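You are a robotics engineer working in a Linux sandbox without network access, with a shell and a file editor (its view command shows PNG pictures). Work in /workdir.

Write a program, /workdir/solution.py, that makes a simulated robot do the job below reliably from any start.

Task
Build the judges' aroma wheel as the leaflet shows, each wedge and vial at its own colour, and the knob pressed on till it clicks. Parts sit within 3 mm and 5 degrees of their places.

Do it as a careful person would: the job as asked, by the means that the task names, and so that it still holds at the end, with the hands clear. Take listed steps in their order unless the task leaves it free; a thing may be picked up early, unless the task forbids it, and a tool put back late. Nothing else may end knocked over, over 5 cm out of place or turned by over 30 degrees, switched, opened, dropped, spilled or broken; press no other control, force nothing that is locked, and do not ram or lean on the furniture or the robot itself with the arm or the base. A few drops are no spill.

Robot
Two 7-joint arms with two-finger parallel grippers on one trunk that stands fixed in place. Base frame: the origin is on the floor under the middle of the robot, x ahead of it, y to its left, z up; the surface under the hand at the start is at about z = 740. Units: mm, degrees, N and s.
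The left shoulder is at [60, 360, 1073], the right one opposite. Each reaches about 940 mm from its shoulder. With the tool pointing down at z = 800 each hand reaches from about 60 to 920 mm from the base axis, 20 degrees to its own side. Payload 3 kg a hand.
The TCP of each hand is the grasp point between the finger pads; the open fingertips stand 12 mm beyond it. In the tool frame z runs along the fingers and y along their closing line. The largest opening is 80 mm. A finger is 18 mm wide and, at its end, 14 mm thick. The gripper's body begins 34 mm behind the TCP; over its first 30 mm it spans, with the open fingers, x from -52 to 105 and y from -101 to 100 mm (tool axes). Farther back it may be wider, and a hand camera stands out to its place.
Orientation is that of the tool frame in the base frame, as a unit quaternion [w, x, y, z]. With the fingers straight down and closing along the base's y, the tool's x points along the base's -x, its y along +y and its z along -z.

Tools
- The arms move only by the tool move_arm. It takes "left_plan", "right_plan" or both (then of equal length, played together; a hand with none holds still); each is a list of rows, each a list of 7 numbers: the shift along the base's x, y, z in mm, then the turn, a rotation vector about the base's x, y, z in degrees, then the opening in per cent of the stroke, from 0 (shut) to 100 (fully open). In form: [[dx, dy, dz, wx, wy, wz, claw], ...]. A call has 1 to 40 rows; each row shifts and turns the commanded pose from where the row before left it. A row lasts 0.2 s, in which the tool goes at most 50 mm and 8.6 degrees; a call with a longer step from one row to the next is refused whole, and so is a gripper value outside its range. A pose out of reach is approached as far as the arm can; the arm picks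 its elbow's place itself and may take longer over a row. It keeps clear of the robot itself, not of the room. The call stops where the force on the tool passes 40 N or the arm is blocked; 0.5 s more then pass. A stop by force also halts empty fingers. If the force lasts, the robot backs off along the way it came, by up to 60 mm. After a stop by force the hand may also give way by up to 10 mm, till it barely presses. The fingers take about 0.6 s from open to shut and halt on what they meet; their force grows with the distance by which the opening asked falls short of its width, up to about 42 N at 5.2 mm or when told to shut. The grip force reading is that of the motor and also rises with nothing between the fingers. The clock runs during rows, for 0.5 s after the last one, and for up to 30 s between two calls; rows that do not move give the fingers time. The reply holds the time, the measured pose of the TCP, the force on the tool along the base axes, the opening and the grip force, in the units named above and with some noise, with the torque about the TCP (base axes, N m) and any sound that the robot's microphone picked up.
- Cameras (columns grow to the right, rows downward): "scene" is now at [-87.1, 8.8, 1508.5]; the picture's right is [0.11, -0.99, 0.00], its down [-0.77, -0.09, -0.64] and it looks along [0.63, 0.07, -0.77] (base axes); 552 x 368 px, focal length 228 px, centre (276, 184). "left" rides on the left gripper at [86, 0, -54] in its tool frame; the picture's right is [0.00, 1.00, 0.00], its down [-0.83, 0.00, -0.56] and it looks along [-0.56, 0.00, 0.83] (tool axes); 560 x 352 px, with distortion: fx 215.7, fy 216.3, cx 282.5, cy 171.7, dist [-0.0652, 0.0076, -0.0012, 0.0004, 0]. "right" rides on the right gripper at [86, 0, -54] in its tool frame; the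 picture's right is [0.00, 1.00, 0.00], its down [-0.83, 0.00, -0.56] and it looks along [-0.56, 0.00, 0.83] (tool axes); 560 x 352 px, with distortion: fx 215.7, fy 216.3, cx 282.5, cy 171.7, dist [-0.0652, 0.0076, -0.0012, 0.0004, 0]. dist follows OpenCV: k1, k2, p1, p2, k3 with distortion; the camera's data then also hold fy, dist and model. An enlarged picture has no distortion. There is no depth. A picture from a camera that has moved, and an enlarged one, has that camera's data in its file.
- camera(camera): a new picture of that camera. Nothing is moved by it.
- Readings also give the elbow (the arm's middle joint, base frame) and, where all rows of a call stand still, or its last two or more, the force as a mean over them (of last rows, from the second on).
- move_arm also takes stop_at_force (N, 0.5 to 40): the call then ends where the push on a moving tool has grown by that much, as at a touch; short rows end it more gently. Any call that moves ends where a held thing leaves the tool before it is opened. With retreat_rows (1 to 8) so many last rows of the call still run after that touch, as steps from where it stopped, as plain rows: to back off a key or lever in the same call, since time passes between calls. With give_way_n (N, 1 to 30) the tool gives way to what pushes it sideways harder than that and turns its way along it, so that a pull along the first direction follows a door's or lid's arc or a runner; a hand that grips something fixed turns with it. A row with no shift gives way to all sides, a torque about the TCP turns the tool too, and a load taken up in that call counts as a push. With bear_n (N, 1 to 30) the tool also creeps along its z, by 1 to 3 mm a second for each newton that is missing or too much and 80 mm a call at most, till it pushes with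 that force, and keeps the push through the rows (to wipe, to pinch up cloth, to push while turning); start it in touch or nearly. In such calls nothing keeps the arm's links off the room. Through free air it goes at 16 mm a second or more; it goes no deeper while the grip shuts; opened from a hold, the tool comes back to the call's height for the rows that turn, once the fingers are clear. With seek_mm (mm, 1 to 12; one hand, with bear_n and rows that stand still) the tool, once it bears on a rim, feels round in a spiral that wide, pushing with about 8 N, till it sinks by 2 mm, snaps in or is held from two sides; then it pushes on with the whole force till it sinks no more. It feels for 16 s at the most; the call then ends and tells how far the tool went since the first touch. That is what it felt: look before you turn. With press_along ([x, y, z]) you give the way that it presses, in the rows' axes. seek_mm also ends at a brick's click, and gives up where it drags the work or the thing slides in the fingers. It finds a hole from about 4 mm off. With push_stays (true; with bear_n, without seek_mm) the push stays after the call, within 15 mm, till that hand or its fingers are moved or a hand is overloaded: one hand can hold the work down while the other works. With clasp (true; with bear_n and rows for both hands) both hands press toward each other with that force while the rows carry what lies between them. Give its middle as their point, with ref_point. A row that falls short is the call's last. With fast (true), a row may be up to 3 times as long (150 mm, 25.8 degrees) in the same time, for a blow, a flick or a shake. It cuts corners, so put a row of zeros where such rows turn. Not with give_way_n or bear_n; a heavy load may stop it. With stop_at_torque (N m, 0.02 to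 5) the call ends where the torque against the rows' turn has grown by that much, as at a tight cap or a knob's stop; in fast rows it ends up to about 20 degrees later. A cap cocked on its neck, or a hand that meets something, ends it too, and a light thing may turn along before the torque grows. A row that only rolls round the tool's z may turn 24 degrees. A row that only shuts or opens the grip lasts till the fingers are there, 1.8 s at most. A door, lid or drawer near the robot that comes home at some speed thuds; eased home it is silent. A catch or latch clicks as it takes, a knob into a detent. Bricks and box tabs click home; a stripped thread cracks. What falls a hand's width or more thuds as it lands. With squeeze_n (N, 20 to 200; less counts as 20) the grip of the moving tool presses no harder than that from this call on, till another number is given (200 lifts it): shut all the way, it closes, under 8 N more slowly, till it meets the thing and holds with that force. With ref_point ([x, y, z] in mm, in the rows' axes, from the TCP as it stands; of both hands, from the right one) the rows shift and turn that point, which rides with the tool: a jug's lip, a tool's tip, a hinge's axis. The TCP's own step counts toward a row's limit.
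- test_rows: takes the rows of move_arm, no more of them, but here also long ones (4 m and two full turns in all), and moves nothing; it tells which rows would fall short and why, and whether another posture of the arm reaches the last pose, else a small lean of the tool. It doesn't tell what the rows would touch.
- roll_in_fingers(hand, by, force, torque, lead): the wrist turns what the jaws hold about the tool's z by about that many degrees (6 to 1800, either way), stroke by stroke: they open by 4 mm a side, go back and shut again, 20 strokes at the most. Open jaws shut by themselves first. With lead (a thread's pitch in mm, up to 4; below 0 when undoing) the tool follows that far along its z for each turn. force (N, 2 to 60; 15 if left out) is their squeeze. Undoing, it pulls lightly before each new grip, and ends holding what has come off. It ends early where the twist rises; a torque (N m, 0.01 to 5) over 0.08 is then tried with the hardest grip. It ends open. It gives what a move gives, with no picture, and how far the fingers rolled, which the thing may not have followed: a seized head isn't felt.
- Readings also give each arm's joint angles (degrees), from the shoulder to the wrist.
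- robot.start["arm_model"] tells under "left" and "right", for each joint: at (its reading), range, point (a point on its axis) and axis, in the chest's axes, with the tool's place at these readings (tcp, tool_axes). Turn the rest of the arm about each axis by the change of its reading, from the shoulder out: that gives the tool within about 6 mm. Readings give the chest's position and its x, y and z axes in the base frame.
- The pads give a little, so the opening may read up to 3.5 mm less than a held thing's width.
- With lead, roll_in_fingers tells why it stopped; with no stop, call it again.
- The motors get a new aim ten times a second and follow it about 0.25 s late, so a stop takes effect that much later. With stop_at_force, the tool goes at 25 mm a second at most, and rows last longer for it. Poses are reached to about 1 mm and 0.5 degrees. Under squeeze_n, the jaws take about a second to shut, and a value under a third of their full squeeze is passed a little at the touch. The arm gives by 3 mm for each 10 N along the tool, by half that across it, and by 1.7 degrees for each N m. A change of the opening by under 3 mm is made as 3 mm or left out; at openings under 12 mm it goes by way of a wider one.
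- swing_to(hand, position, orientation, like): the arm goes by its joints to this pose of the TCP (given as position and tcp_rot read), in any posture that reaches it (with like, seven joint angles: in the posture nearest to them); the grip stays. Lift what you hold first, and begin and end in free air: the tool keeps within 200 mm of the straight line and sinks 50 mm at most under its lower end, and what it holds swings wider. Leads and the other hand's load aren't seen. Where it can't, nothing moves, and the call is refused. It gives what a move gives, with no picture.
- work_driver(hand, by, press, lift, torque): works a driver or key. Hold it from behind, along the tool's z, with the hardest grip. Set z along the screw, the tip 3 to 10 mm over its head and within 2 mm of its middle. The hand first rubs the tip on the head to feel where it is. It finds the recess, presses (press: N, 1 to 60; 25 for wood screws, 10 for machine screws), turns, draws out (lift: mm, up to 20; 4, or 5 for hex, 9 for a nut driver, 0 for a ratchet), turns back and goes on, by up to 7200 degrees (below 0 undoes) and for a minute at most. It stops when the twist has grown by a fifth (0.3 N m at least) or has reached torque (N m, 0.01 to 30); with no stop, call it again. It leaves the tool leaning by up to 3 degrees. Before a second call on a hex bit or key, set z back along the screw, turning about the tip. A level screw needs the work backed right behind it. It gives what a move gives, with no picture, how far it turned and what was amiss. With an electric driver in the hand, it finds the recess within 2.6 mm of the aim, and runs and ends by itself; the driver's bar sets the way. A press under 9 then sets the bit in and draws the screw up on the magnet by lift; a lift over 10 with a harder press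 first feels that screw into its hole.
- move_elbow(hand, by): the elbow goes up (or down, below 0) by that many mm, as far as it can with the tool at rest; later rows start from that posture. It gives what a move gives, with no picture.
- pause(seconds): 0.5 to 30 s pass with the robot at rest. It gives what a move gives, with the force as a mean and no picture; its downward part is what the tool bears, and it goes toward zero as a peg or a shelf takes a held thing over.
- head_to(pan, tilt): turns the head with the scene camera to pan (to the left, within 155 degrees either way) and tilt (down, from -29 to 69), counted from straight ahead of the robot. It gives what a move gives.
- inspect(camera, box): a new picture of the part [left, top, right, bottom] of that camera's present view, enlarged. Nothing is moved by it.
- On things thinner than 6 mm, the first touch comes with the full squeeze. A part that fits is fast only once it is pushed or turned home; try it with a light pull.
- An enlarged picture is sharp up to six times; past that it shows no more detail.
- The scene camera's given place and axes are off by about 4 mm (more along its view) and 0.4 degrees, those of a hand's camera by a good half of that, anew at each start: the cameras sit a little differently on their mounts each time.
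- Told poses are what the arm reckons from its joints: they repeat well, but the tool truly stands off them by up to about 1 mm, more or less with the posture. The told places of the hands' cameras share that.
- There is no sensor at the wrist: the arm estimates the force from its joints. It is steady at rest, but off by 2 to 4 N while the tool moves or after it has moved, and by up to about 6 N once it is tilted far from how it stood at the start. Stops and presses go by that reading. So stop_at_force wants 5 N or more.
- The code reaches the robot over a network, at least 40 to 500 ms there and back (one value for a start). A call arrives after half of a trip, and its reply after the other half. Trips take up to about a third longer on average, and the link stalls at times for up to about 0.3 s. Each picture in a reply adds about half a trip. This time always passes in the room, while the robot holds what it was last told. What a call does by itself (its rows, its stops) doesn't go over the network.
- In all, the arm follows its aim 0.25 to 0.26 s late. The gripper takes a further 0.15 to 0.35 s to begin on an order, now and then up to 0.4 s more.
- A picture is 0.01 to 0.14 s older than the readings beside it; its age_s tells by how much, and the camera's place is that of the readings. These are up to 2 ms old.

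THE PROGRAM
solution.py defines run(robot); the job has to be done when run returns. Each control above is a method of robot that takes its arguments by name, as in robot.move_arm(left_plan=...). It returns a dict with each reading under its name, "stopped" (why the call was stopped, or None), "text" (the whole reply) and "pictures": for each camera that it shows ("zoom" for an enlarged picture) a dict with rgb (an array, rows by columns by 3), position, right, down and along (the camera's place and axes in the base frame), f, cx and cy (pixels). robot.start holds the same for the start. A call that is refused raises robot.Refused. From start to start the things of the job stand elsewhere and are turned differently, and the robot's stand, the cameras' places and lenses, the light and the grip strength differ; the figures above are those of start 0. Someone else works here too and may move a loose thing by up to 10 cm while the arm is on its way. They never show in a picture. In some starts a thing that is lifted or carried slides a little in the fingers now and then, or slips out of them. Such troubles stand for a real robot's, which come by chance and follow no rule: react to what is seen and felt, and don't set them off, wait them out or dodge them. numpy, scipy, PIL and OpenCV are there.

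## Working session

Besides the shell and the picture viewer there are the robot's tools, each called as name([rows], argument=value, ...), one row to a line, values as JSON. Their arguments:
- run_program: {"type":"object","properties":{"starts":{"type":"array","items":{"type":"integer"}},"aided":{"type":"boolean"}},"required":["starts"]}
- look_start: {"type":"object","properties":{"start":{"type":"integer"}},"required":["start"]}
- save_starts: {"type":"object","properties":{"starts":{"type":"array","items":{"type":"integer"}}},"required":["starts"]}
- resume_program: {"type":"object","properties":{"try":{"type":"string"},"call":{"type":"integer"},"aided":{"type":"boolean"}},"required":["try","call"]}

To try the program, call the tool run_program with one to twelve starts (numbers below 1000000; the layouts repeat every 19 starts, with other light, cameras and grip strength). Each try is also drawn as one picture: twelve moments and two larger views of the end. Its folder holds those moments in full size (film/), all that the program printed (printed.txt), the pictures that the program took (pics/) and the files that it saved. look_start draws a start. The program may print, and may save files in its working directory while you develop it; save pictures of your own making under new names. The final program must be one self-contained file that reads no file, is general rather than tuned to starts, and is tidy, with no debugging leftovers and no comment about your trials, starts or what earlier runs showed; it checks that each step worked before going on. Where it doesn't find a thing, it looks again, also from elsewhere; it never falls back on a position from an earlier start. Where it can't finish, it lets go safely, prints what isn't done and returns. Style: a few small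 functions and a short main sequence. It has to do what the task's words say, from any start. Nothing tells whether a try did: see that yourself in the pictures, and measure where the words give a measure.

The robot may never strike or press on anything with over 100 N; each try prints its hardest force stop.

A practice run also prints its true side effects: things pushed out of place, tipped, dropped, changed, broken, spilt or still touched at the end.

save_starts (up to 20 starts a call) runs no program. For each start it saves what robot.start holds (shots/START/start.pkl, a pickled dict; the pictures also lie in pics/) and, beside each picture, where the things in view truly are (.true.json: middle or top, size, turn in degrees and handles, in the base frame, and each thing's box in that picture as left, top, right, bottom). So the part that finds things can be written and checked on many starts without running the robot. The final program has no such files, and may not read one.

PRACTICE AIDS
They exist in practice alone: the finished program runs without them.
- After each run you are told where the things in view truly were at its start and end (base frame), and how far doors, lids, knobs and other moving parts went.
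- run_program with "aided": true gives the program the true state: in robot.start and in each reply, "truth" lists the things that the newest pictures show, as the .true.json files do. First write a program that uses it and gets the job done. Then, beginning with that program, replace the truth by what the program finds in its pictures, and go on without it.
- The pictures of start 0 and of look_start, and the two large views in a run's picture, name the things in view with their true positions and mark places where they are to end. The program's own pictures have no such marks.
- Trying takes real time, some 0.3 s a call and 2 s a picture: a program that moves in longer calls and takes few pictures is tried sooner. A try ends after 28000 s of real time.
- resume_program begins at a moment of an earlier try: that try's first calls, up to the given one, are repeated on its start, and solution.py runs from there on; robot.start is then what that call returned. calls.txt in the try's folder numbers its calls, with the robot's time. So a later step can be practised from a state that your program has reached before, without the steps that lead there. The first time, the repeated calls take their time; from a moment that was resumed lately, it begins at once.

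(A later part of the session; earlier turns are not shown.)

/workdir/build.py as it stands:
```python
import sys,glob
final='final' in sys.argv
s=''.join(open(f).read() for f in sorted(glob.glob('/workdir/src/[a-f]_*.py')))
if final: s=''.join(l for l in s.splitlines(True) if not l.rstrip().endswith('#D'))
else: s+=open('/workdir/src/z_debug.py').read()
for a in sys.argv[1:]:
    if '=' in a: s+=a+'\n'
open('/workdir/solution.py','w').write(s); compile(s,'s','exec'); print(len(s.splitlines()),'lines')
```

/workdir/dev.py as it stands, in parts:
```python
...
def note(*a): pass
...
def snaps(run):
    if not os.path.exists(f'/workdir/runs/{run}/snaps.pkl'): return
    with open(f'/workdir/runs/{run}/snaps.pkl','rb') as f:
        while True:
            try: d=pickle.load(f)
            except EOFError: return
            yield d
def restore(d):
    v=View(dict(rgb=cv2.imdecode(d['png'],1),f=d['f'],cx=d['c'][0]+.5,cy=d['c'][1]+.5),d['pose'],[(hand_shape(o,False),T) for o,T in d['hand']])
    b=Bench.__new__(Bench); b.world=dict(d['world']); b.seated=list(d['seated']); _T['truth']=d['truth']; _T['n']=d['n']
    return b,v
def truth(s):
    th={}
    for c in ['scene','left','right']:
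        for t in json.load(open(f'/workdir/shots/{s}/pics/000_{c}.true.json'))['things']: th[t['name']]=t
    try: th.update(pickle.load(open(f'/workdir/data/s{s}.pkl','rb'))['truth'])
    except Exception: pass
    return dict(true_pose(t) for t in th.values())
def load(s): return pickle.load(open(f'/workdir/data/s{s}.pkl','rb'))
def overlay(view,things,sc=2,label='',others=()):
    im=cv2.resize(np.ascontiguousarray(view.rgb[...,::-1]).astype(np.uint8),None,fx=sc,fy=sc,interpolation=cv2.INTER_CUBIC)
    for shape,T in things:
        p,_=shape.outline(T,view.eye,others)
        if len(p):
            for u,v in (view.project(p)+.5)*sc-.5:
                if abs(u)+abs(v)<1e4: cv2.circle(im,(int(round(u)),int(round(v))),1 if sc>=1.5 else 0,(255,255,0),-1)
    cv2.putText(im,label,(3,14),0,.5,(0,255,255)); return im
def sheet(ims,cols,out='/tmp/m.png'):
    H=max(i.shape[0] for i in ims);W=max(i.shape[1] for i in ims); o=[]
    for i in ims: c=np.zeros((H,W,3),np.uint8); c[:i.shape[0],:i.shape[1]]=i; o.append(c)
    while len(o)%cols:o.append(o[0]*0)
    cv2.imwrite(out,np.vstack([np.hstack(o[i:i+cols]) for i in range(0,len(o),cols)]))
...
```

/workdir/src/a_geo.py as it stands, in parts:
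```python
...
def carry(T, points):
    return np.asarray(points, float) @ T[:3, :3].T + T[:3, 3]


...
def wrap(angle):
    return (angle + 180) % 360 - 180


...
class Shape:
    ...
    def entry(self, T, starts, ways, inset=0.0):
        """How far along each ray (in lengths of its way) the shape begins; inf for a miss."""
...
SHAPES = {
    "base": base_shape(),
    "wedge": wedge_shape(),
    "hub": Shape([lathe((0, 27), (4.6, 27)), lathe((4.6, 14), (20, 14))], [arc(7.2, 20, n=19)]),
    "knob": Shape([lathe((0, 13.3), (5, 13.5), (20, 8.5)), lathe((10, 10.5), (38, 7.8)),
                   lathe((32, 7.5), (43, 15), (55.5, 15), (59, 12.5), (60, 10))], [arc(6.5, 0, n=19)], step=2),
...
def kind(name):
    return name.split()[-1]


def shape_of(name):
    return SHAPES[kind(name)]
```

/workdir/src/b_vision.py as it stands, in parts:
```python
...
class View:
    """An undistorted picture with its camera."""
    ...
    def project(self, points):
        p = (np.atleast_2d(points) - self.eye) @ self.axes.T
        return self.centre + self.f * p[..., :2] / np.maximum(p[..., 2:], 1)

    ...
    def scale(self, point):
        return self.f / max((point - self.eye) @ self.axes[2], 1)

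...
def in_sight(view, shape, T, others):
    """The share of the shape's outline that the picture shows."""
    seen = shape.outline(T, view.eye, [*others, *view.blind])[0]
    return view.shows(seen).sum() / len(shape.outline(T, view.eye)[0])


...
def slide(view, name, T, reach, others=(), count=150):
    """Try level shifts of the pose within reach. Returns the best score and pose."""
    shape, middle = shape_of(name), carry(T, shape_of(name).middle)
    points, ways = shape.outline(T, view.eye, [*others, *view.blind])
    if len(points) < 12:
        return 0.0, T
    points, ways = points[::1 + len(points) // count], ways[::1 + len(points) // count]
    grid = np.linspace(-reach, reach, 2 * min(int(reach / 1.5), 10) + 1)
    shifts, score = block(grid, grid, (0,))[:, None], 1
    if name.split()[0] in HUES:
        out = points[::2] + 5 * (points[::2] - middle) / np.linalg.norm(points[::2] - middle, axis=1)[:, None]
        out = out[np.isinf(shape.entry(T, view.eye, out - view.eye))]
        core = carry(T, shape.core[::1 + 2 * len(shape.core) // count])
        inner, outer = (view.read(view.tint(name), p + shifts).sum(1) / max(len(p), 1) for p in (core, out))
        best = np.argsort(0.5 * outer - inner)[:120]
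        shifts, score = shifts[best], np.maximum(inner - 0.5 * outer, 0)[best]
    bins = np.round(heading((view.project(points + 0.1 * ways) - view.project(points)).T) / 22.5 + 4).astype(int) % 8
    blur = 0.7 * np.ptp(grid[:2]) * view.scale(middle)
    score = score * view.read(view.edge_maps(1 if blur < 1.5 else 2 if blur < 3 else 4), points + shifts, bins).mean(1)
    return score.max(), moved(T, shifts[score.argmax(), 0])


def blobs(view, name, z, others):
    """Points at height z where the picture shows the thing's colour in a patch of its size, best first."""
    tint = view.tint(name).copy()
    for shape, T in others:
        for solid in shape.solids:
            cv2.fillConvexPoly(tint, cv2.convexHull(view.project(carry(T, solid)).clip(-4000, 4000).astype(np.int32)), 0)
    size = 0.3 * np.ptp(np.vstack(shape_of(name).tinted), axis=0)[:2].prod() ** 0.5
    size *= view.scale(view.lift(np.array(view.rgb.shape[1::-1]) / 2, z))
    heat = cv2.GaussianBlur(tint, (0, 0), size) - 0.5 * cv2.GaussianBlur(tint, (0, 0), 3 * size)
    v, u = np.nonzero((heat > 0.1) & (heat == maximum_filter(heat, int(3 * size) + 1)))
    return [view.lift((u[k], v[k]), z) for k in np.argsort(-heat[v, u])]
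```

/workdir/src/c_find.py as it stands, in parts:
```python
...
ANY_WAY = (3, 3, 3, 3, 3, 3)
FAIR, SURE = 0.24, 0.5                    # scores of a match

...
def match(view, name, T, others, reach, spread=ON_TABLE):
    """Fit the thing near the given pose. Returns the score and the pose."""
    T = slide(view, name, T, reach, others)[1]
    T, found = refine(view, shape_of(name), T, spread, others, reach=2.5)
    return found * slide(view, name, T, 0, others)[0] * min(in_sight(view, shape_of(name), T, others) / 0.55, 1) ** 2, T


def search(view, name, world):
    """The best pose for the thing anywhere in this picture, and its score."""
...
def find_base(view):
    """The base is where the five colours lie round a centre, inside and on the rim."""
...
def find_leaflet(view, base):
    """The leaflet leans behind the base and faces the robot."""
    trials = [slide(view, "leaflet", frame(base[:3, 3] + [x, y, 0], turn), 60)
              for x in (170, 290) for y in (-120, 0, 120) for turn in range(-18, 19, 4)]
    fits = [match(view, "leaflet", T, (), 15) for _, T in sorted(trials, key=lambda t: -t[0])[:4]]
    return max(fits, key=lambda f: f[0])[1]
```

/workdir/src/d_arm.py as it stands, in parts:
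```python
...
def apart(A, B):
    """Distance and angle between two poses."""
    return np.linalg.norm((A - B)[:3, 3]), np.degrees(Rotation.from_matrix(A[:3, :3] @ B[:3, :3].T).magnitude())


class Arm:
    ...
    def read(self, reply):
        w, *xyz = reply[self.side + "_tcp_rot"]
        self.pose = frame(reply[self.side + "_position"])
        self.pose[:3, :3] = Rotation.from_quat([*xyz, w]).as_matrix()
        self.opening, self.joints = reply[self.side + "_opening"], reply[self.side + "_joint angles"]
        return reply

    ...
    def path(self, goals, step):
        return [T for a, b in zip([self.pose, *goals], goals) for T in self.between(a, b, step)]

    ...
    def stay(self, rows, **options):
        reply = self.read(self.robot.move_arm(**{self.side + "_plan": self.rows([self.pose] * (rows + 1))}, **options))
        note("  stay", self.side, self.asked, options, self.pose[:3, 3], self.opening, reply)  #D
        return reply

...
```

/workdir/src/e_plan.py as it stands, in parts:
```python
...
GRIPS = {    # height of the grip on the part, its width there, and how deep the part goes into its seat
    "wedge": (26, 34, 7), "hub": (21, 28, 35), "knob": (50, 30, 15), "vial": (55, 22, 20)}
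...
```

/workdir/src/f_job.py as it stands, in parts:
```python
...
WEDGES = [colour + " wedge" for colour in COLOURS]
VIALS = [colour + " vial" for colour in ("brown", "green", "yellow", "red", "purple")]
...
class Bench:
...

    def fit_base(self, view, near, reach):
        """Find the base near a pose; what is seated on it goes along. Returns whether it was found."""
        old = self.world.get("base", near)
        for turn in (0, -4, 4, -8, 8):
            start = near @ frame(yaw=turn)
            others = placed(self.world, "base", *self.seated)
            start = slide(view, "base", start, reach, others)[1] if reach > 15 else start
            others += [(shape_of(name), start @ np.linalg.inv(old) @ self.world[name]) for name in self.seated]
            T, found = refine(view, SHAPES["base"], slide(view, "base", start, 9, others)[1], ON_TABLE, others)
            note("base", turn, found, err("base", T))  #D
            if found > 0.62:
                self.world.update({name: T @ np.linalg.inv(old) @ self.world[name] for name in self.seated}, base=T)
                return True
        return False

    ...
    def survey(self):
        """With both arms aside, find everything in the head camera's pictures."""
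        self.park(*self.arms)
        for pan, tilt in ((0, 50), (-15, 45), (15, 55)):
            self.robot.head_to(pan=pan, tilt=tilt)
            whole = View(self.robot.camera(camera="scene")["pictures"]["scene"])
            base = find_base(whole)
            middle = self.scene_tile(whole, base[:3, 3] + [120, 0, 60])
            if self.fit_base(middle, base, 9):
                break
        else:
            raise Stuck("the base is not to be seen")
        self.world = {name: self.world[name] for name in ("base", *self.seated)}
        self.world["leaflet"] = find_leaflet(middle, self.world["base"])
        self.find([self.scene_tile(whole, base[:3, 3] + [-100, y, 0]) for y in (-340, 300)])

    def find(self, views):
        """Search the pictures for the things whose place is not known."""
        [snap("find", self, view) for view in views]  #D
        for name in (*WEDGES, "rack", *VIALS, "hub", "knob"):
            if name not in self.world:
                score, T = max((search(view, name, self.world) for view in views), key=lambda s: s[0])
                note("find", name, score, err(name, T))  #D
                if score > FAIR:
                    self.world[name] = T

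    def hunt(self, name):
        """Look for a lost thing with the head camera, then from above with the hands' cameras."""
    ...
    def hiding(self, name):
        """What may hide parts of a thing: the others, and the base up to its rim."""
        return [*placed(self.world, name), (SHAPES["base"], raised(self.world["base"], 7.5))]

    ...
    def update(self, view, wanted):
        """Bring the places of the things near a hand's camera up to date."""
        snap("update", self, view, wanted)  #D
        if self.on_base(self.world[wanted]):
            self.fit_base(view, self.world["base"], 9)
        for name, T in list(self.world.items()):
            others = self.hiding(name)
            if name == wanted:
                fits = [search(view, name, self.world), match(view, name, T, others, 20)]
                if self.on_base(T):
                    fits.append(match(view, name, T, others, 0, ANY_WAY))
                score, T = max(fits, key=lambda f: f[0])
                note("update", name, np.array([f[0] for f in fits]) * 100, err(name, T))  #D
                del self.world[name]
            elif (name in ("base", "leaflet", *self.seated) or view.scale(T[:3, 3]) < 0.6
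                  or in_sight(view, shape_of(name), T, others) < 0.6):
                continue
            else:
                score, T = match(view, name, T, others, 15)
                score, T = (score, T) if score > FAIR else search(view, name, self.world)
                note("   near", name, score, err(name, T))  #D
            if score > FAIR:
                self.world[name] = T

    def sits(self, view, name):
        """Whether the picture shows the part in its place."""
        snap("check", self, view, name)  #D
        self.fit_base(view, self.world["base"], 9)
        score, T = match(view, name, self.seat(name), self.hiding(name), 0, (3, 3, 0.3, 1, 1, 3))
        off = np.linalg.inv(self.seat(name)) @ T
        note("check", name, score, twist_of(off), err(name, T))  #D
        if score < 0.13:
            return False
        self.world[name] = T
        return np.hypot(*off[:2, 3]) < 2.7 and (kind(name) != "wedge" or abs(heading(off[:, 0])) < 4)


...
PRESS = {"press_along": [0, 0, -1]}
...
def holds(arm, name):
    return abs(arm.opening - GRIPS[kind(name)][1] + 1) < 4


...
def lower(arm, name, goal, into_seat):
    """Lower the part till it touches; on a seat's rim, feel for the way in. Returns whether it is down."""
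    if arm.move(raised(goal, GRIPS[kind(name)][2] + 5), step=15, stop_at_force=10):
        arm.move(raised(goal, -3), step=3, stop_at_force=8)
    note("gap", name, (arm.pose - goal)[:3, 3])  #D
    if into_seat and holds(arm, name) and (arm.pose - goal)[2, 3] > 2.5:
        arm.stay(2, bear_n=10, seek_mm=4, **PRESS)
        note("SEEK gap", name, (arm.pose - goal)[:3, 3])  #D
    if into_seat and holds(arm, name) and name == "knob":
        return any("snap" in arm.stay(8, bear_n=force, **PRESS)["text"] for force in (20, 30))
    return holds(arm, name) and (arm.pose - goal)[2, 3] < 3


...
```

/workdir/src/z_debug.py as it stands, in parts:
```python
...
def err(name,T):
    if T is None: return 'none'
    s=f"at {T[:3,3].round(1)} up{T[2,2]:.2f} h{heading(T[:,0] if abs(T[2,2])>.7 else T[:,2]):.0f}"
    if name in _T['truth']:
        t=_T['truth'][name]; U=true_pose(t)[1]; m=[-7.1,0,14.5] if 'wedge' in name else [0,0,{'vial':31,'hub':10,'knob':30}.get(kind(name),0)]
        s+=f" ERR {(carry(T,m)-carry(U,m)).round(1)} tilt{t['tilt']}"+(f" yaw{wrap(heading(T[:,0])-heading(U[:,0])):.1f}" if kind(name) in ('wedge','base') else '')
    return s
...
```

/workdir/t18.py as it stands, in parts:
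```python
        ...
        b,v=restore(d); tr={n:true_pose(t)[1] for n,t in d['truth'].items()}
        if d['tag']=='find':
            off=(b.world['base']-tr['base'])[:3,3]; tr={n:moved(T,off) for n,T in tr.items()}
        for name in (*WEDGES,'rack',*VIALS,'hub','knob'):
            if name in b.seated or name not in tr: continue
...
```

```bash
cd /workdir && python - <<'E'
import re
s=open('t18.py').read()
s=s.replace("        if d['tag']=='find':\n            off","        if d['tag']=='find':\n            tr={**truth(int(r.split('start')[1])%19),**tr}\n            off")
open('t18.py','w').write(s)
E
time python t18.py '016_*' find 1; python - <<'E'
import json
j=json.load(open('/workdir/shots/9/pics/000_scene.true.json')); print([t['name'] for t in j['things']])
E
grep -n "truth" runs/016_start9/calls.txt | head -3; head -20 runs/016_start9/calls.txt | cut -c1-150
```

```text
red wedge     n=7 med 0.50 low ('166', 11, 0.44, 0.8) ('1611', 11, 0.44, 5.8) ('164', 11, 0.48, 2.9) | false ('165', 11, 0.05, 302.9)
rack          n=15 med 0.59 low ('167', 225, 0.6, 12.6) ('167', 219, 0.52, 11.5) ('165', 11, 0.54, 0.3) | false ('167', 225, 0.6, 12.6) ('167', 204, 0.41, 12.6) ('167', 241, 0.21, 21.7)
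brown vial    n=6 med 0.43 low ('1611', 11, 0.33, 2.4) ('165', 11, 0.41, 0.2) ('164', 11, 0.43, 1.4) | false ('167', 225, 0.36, 12.9) ('167', 206, 0.28, 12.1) ('167', 204, 0.08, 283.2)
green vial    n=6 med 0.46 low ('164', 11, 0.39, 2.6) ('168', 11, 0.42, 2.7) ('165', 11, 0.44, 1.0) | false ('167', 225, 0.41, 12.4) ('167', 215, 0.21, 333.9) ('167', 244, 0.2, 321.7)
yellow vial   n=17 med 0.47 low ('167', 206, 0.55, 12.2) ('167', 204, 0.5, 12.3) ('167', 225, 0.37, 12.8) | false ('167', 206, 0.55, 12.2) ('167', 204, 0.5, 12.3) ('167', 225, 0.37, 12.8)
red vial      n=8 med 0.46 low ('168', 11, 0.39, 1.4) ('168', 11, 0.42, 1.3) ('166', 11, 0.42, 1.0) | false ('167', 225, 0.35, 12.3) ('167', 215, 0.13, 186.5) ('167', 241, 0.12, 117.2)
purple vial   n=17 med 0.49 low ('167', 206, 0.57, 12.1) ('167', 225, 0.48, 12.8) ('164', 11, 0.33, 2.2) | false ('167', 206, 0.57, 12.1) ('167', 225, 0.48, 12.8) ('1611', 11, 0.11, 707.6)
hub           n=10 med 0.46 low ('167', 11, 0.36, 1.0) ('167', 76, 0.37, 0.9) ('167', 123, 0.43, 0.5) | false ('162', 11, 0.01, 369.2)
knob          n=9 med 0.44 low ('166', 11, 0.29, 2.0) ('162', 11, 0.41, 0.9) ('164', 11, 0.42, 1.7) | false ('165', 11, 0.14, 707.8) ('166', 11, 0.02, 434.7)
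purple wedge  n=7 med 0.56 low ('1611', 11, 0.51, 7.1) ('168', 11, 0.52, 0.5) ('167', 11, 0.55, 4.5) | false ('165', 11, 0.09, 826.3) ('166', 11, 0.06, 859.3) ('164', 11, 0.05, 821.5)
yellow wedge  n=7 med 0.58 low ('166', 11, 0.54, 2.4) ('167', 11, 0.57, 1.3) ('168', 11, 0.58, 1.7) | false ('166', 11, 0.11, 645.4) ('1611', 11, 0.07, 735.1) ('165', 11, 0.07, 589.3)
green wedge   n=8 med 0.60 low ('1611', 11, 0.53, 4.4) ('164', 11, 0.55, 1.0) ('168', 11, 0.57, 2.5) | false ('166', 11, 0.08, 689.9) ('162', 11, 0.06, 649.1) ('164', 11, 0.06, 683.0)
brown wedge   n=8 med 0.55 low ('1611', 11, 0.45, 5.2) ('167', 76, 0.46, 4.0) ('167', 11, 0.47, 3.9) | false ('167', 76, 0.08, 498.9) ('167', 11, 0.08, 503.3) ('165', 11, 0.07, 575.0)
['purple wedge', 'purple aroma vial', 'red wedge', 'red aroma vial', 'yellow wedge', 'yellow aroma vial', 'green wedge', 'green aroma vial', 'brown wedge', 'brown aroma vial', 'brass hub', 'centre knob', 'vial rack', 'aroma wheel base']
1 3.2 s move_arm
2 4.8 s swing_to
3 7.2 s move_arm
4 8.3 s swing_to
5 8.4 s inspect
6 8.6 s inspect
7 9.8 s head_to
8 9.8 s camera
9 11.5 s inspect
10 13.0 s head_to
11 13.1 s camera
12 14.6 s inspect
13 16.2 s head_to
14 16.3 s camera
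15 17.7 s inspect
real	1m9.965s
user	1m9.268s
sys	0m0.732s
```

```bash
cd /workdir && cat > t19.py <<'E'
# show search result for (run, n, name) triples
from dev import *
ims=[]
for a in sys.argv[1:]:
    r,n,name=a.split(':')
    for d in snaps(r):
        if d['n']==int(n):
            b,v=restore(d); sc,T=search(v,name,b.world); print(a,sc,err(name,T))
            im=overlay(v,[(shape_of(name),T)] if T is not None else [],3,a)
            c=(v.project(carry(T,shape_of(name).middle))[0]*3).astype(int).clip(200,np.array(im.shape[1::-1])-200)
            ims.append(im[c[1]-200:c[1]+200,c[0]-200:c[0]+200])
sheet(ims,3)
E
python t19.py "016_start5:61:green vial" "016_start7:215:green vial" "016_start6:212:purple vial" "016_start5:177:red vial" "016_start7:109:knob" "016_start7:204:brown vial"
```

```text
016_start5:61:green vial 0.2926056300013958 at [ 423.7 -403.4  750.8] up0.01 h99 ERR [  5.9 -33.7 -20. ] tilt0
016_start7:215:green vial 0.21488422407358002 at [796.   70.4 750.8] up0.01 h-66 ERR [ 98.4 335.  -25. ] tilt0
016_start6:212:purple vial 0.18690031627368597 at [ 766.5 -477.3  750.8] up0.01 h-11 ERR [ 16.9  -3.4 -20. ] tilt0
016_start5:177:red vial 0.16818656914898833 at [ 423.5 -195.7  750.8] up0.01 h112 ERR [ -6.1  19.1 -20. ] tilt0
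016_start7:109:knob 0.14603706651750184 at [ 550.6 -315.3  753.4] up0.03 h-63 ERR [  8.1 162.9   0.3] tilt88
016_start7:204:brown vial 0.08388309953779911 at [662.6  44.  740. ] up1.00 h0 ERR [-28.4 288.   -5. ] tilt0
```

View /tmp/m.png

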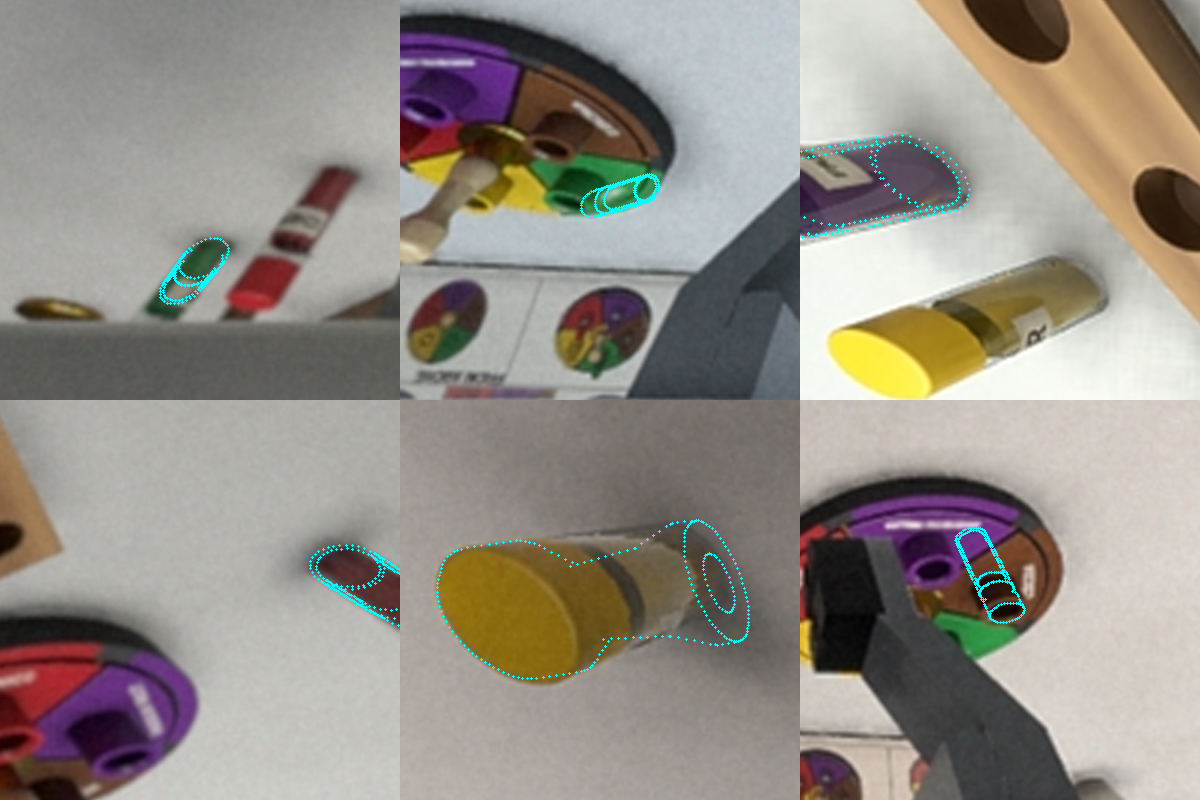

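```bash
cd /workdir && cat > t20.py <<'E'
from dev import *
import collections
R=collections.defaultdict(list)
def hsv(v):
    light = v.rgb.sum(2); grey = np.ptp(v.rgb, axis=2) < 0.12 * light
    white = np.median(v.rgb[grey & (light >= np.percentile(light[grey], 70))], axis=0)
    return cv2.cvtColor(cv2.GaussianBlur(v.rgb, (0, 0), 0.8) / white.astype(np.float32), cv2.COLOR_RGB2HSV)
for r in sorted(os.path.basename(p) for p in glob.glob('runs/016_*')):
    for d in snaps(r):
        if d['tag'] not in('update','find'): continue
        b,v=restore(d); H=hsv(v)
        for name in ('brown vial','brown wedge','rack','knob','hub','red vial','yellow vial'):
            w=b.world if d['tag']=='update' else {}
            if name in w and in_sight(v,shape_of(name),w[name],b.hiding(name))>.8 and v.scale(w[name][:3,3])>.6:
                sc,T=match(v,name,w[name],b.hiding(name),15)
                if sc>.15:
                    x=v.read(H,carry(T,shape_of(name).core)); x[:,0]=wrap(x[:,0]); R[name].append((r[9:],np.percentile(x,[15,50,85],axis=0).T.ravel()))
for n,l in R.items():
    print(n)
    for s in sorted(set(x[0] for x in l)): print('  ',s,np.median([x[1] for x in l if x[0]==s],0),sum(x[0]==s for x in l))
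E
python t20.py
```

```text
brown wedge
   11 [19.1  22.25 23.18  0.52  0.62  0.83  0.14  0.39  0.52] 3
   2 [17.72 20.94 22.6   0.44  0.51  0.74  0.19  0.38  0.55] 3
   4 [16.86 19.34 23.22  0.22  0.38  0.82  0.1   0.39  0.5 ] 1
   5 [20.77 21.79 22.57  0.5   0.59  0.79  0.15  0.35  0.46] 3
   6 [18.7  21.08 22.85  0.3   0.51  0.82  0.11  0.43  0.55] 3
   7 [14.42 18.17 21.17  0.16  0.36  0.77  0.07  0.41  0.51] 1
   8 [20.8  22.82 24.48  0.36  0.55  0.81  0.17  0.4   0.56] 4
knob
   11 [34.71 35.87 36.91  0.29  0.33  0.37  0.48  0.65  0.78] 6
   2 [33.7  35.58 37.07  0.25  0.29  0.33  0.51  0.83  0.96] 4
   4 [34.86 36.46 37.93  0.25  0.29  0.32  0.76  0.86  0.94] 3
   5 [34.32 35.58 36.69  0.29  0.34  0.38  0.66  0.9   1.01] 5
   6 [36.25 37.09 38.08  0.23  0.28  0.33  0.68  0.87  0.99] 3
   7 [32.63 34.54 36.38  0.24  0.32  0.36  0.6   0.69  0.96] 2
   8 [34.88 35.79 37.21  0.24  0.3   0.34  0.73  0.84  0.99] 2
hub
   11 [34.68 40.91 42.15  0.73  0.76  0.94  0.21  0.46  0.57] 1
   2 [29.35 38.88 41.4   0.69  0.75  0.89  0.33  0.52  0.72] 2
   4 [32.52 39.76 41.41  0.7   0.74  0.93  0.34  0.56  0.73] 2
   5 [40.07 42.65 44.54  0.7   0.73  0.84  0.4   0.67  1.03] 1
   6 [37.63 39.73 40.86  0.72  0.77  0.88  0.32  0.54  0.73] 2
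   7 [34.85 44.32 53.01  0.58  0.7   0.92  0.29  0.99  1.22] 3
   8 [38.   48.81 56.24  0.53  0.67  0.92  0.31  0.98  1.04] 1
brown vial
   11 [19.45 21.22 22.58  0.39  0.47  0.55  0.32  0.35  0.6 ] 3
   2 [10.02 12.87 17.82  0.16  0.19  0.27  0.37  0.62  0.67] 1
   4 [19.66 20.65 21.84  0.43  0.48  0.55  0.39  0.46  0.6 ] 4
   5 [16.19 18.4  20.39  0.26  0.3   0.41  0.3   0.46  0.58] 2
   6 [15.66 16.49 19.42  0.18  0.21  0.3   0.38  0.67  0.71] 1
   8 [20.46 22.16 23.86  0.42  0.54  0.6   0.29  0.3   0.32] 1
red vial
   11 [-2.91 -2.47 -0.74  0.63  0.73  0.79  0.42  0.56  0.6 ] 4
   2 [-4.67 -3.5  -2.51  0.42  0.49  0.54  0.53  0.81  0.92] 3
   4 [-3.32 -2.54 -1.85  0.6   0.66  0.71  0.62  0.77  0.89] 6
   5 [-3.17 -2.82 -1.32  0.57  0.64  0.67  0.48  0.66  0.84] 3
   6 [-3.08 -1.55  1.22  0.48  0.57  0.68  0.47  0.63  0.96] 5
   8 [-3.08 -2.46 -1.45  0.56  0.65  0.69  0.56  0.64  0.98] 3
rack
   11 [27.95 29.53 31.47  0.46  0.49  0.6   0.51  0.64  0.84] 2
   2 [26.82 28.78 30.27  0.36  0.42  0.51  0.3   0.74  0.79] 6
   4 [27.05 28.54 30.1   0.41  0.45  0.58  0.28  0.6   0.75] 5
   5 [25.47 28.01 29.55  0.39  0.44  0.48  0.47  0.61  0.78] 4
   6 [28.19 29.15 31.02  0.41  0.42  0.48  0.65  0.74  0.82] 6
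   7 [25.87 28.49 30.11  0.45  0.48  0.54  0.25  0.44  0.75] 3
   8 [28.93 29.98 30.93  0.38  0.43  0.47  0.55  0.74  0.85] 5
yellow vial
   11 [46.04 46.91 47.68  0.68  0.74  0.79  0.73  0.87  0.9 ] 1
   2 [45.16 52.15 55.19  0.5   0.63  0.72  0.75  0.99  1.  ] 3
   4 [46.26 46.83 47.25  0.61  0.66  0.69  0.82  1.01  1.04] 1
   5 [43.38 45.24 46.95  0.68  0.77  0.81  0.62  0.91  1.14] 5
   6 [44.12 46.63 47.58  0.6   0.7   0.75  0.62  0.89  1.04] 6
   7 [43.9  45.93 46.7   0.7   0.83  0.87  0.55  0.68  0.71] 5
   8 [44.46 48.21 52.08  0.56  0.67  0.76  0.65  0.9   1.  ] 4
```

```bash
cd /workdir && python - <<'E'
def sub(f,a,b):
    s=open(f).read(); assert s.count(a)==1,(f,a,s.count(a)); open(f,'w').write(s.replace(a,b))
sub('src/b_vision.py','''        out = out[np.isinf(shape.entry(T, view.eye, out - view.eye))]
''','''        for other, where in [(shape, T), *(o for o in others if o[0] is SHAPES["rack"])]:
            out = out[np.isinf(other.entry(where, view.eye, out - view.eye))]
''')
sub('src/b_vision.py','''    tint = view.tint(name).copy()
    for shape, T in others:
        for solid in shape.solids:
            cv2.fillConvexPoly(tint, cv2.convexHull(view.project(carry(T, solid)).clip(-4000, 4000).astype(np.int32)), 0)
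''','''    tint, weight = view.tint(name), np.ones(view.rgb.shape[:2], np.float32)
    for shape, T in others:
        for solid in shape.solids:
            hull = cv2.convexHull(view.project(carry(T, solid)).clip(-4000, 4000).astype(np.int32))
            cv2.fillConvexPoly(weight, hull, 0 if shape in (SHAPES["base"], SHAPES["leaflet"]) else 0.45)
    tint = tint * weight
''')
sub('src/f_job.py','''    def fit_base(self, view, near, reach):''','''    def fit_base(self, view, near, reach, enough=0.62):''')
sub('src/f_job.py','''            if found > 0.62:''','''            if found > enough:''')
sub('src/f_job.py','''            if self.fit_base(middle, base, 9):''','''            if self.fit_base(middle, base, 9, enough=0.45):''')
sub('src/f_job.py','''            if score > FAIR:
                self.world[name] = T

    def sits''','''            if score > (FAINT if name == wanted and apart(T, before)[0] < 25 else FAIR):
                self.world[name] = T

    def sits''')
sub('src/f_job.py','''            others = self.hiding(name)
            if name == wanted:''','''            others, before = self.hiding(name), T
            if name == wanted:''')
sub('src/f_job.py','score < 0.13','score < FAINT')
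sub('src/c_find.py','FAIR, SURE = 0.24, 0.5                    # scores','FAINT, FAIR, SURE = 0.13, 0.24, 0.5       # scores')
sub('src/f_job.py','''    if into_seat and holds(arm, name) and (arm.pose - goal)[2, 3] > 2.5:
''','''    if into_seat and holds(arm, name) and 2.5 < (arm.pose - goal)[2, 3] < GRIPS[kind(name)][2] - 3:
        arm.stay(8, bear_n=14, **PRESS)
        note("PUSH gap", name, (arm.pose - goal)[:3, 3])  #D
    if into_seat and holds(arm, name) and (arm.pose - goal)[2, 3] > 2.5:
''')
E
cat > t2.py <<'E'
from dev import *
for s in ([int(a) for a in sys.argv[1:]] or [s for s in range(19) if s!=13]):
    d=load(s); tr=truth(s); t0=time.time()
    V={t:View(d[t]['pic']) for t in ('full','left','right','mid','over')}
    b=Bench.__new__(Bench); b.world={}; b.seated=[]; B=find_base(V['full']); ok=b.fit_base(V['mid'],B,9,.45); w=b.world
    off=(w['base']-tr['base'])[:3,3]; w['leaflet']=find_leaflet(V['mid'],w['base'])
    out=f'{s} {ok} |'
    for n in (*WEDGES,'rack',*VIALS,'hub','knob'):
        r=sorted([search(V[t],n,w) for t in ('left','right')],key=lambda t:-t[0]); sc,T=r[0]
        if T is None: out+=f' {n} NONE!'; continue
        w[n]=T; sh=shape_of(n); e=np.linalg.norm(carry(T,sh.middle)-carry(tr[n],sh.middle)-off); ax=0 if kind(n) in('wedge','rack') else 2
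        a=np.degrees(np.arccos(np.clip(T[:3,ax]@tr[n][:3,ax],-1,1))); a=min(a,180-a) if n=='rack' else a
        out+=f' {n[0]}{kind(n)[0]}{sc*100:.0f}/{r[1][0]*100:.0f}'+(f'(BAD {e:.0f},{a:.0f})' if e>12 or a>8 else '')
    print(out,'%.0fs'%(time.time()-t0),flush=True)
E
python t2.py 0 1 2 3 4 5 6 7 8 > /tmp/a.txt & python t2.py 9 10 11 12 14 15 16 17 18 > /tmp/b.txt; wait; cat /tmp/a.txt /tmp/b.txt
```

```text
[0 0s 2r] base 0 0.97 at [617.7  -4.8 740.1] up1.00 h180
0 True | pw52/4 rw49/0 yw60/7 gw44/3 bw59/4 rr66/0 bv44/11 gv45/13 yv46/9 rv45/0 pv44/9 hh43/0 kk41/2 10s
[0 0s 11r] base 0 0.99 at [710.6 -53.1 740. ] up1.00 h-180
1 True | pw51/6 rw54/0 yw54/14 gw59/7 bw46/5 rr54/2 bv42/11 gv38/13 yv47/11 rv51/0 pv43/15 hh49/0 kk40/12 10s
[0 0s 21r] base 0 0.99 at [ 668.6 -104.9  740. ] up1.00 h-180
2 True | pw61/3 rw53/0 yw61/5 gw64/5 bw58/7 rr70/0 bv47/15 gv48/8 yv45/9 rv53/0 pv51/11 hh55/1 kk46/0 9s
[0 0s 30r] base 0 0.79 at [612.9 -59.7 740.1] up1.00 h180
3 True | pw62/4 rw54/0 yw60/5 gw63/6 bw55/4 rr70/0 bv48/16 gv48/14 yv44/15 rv49/0 pv46/5 hh46/1 kk39/2 9s
[0 0s 40r] base 0 1.00 at [ 613.4 -145.   740. ] up1.00 h180
4 True | pw56/5 rw49/0 yw61/6 gw54/5 bw56/4 rr57/0 bv45/10 gv41/7 yv44/13 rv46/0 pv37/10 hh47/10 kk41/21 10s
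[0 0s 50r] base 0 0.99 at [ 619.7 -149.1  740.1] up1.00 h-180
5 True | pw56/8 rw52/0 yw62/5 gw61/3 bw54/7 rr54/2 bv45/9 gv47/12 yv48/13 rv48/12 pv38/17 hh46/0 kk50/23 10s
[0 0s 60r] base 0 0.99 at [ 760.5 -100.6  740. ] up1.00 h-180
6 True | pw53/6 rw43/0 yw54/12 gw59/9 bw53/4 rr70/0 bv45/13 gv55/8 yv51/13 rv40/0 pv50/9 hh47/1 kk30/3 10s
[0 0s 69r] base 0 0.99 at [698.9   6.  739.9] up1.00 h-180
7 True | pw52/4 rw51/0 yw60/6 gw38/8 bw48/8 rr57/2 bv36/11 gv40/11 yv48/16 rv40/0 pv46/16 hh39/0 kk38/0 12s
[0 0s 81r] base 0 0.97 at [ 607.  -114.2  740.1] up1.00 h180
8 True | pw51/2 rw54/4 yw55/5 gw57/2 bw59/1 rr62/1 bv44/10 gv44/11 yv49/15 rv44/18 pv38/7 hh50/0 kk43/2 12s
[0 0s 2r] base 0 0.57 at [604.2  48.5 740. ] up1.00 h-180
9 True | pw38/2 rw37/0 yw48/5 gw47/6 bw43/2 rr56/1 bv48/8 gv53/15 yv47/16 rv37/0 pv44/7 hh53/0 kk41/0 9s
[0 0s 11r] base 0 0.99 at [ 655.3 -104.   739.9] up1.00 h180
10 True | pw47/4 rw36/0 yw56/5 gw43/2 bw46/5 rr68/1 bv42/7 gv45/7 yv46/13 rv48/0 pv42/17 hh42/0 kk44/3 10s
[0 0s 20r] base 0 0.87 at [647.8 -49.2 739.9] up1.00 h180
11 True | pw53/4 rw42/0 yw59/7 gw53/4 bw41/5 rr61/1 bv30/5 gv52/10 yv55/15 rv44/0 pv52/7 hh51/0 kk42/0 10s
[0 0s 30r] base 0 1.00 at [657.8 -40.5 739.9] up1.00 h-180
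12 True | pw65/8 rw50/0 yw59/4 gw65/7 bw59/8 rr48/0 bv47/9 gv42/10 yv51/15 rv48/0 pv40/16 hh54/0 kk44/1 9s
[0 0s 39r] base 0 0.99 at [ 617.5 -101.6  740. ] up1.00 h180
14 True | pw67/2 rw53/0 yw60/4 gw64/4 bw58/3 rr59/0 bv43/9 gv40/8 yv43/15 rv34/0 pv49/7 hh55/1 kk52/0 9s
[0 0s 48r] base 0 0.99 at [606.3 -41.8 740. ] up1.00 h180
15 True | pw61/3 rw52/0 yw62/7 gw64/4 bw62/8 rr61/0 bv36/6 gv45/15 yv46/5 rv49/0 pv47/16 hh46/0 kk43/1 9s
[0 0s 57r] base 0 1.00 at [ 655.3 -113.   740. ] up1.00 h-180
16 True | pw57/3 rw49/0 yw58/5 gw59/3 bw60/3 rr67/0 bv47/8 gv45/9 yv50/14 rv42/0 pv48/6 hh51/0 kk48/14 10s
[0 0s 67r] base 0 0.66 at [ 676.5 -154.8  740. ] up1.00 h180
17 True | pw53/3 rw48/0 yw57/7 gw55/5 bw56/6 rr59/1 bv47/12 gv46/10 yv48/18 rv39/0 pv45/10 hh50/0 kk27/2 12s
[0 0s 79r] base 0 0.99 at [708.1 -51.7 740. ] up1.00 h180
18 True | pw67/3 rw57/3 yw59/5 gw68/6 bw61/4 rr67/0 bv55/14 gv42/8 yv49/17 rv48/47 pv49/9 hh51/0 kk62/1 12s
```

```bash
cd /workdir && sed -i 's/enough=0.45/enough=0.4/' src/f_job.py && python build.py LIMIT=130
```

```text
991 lines
```

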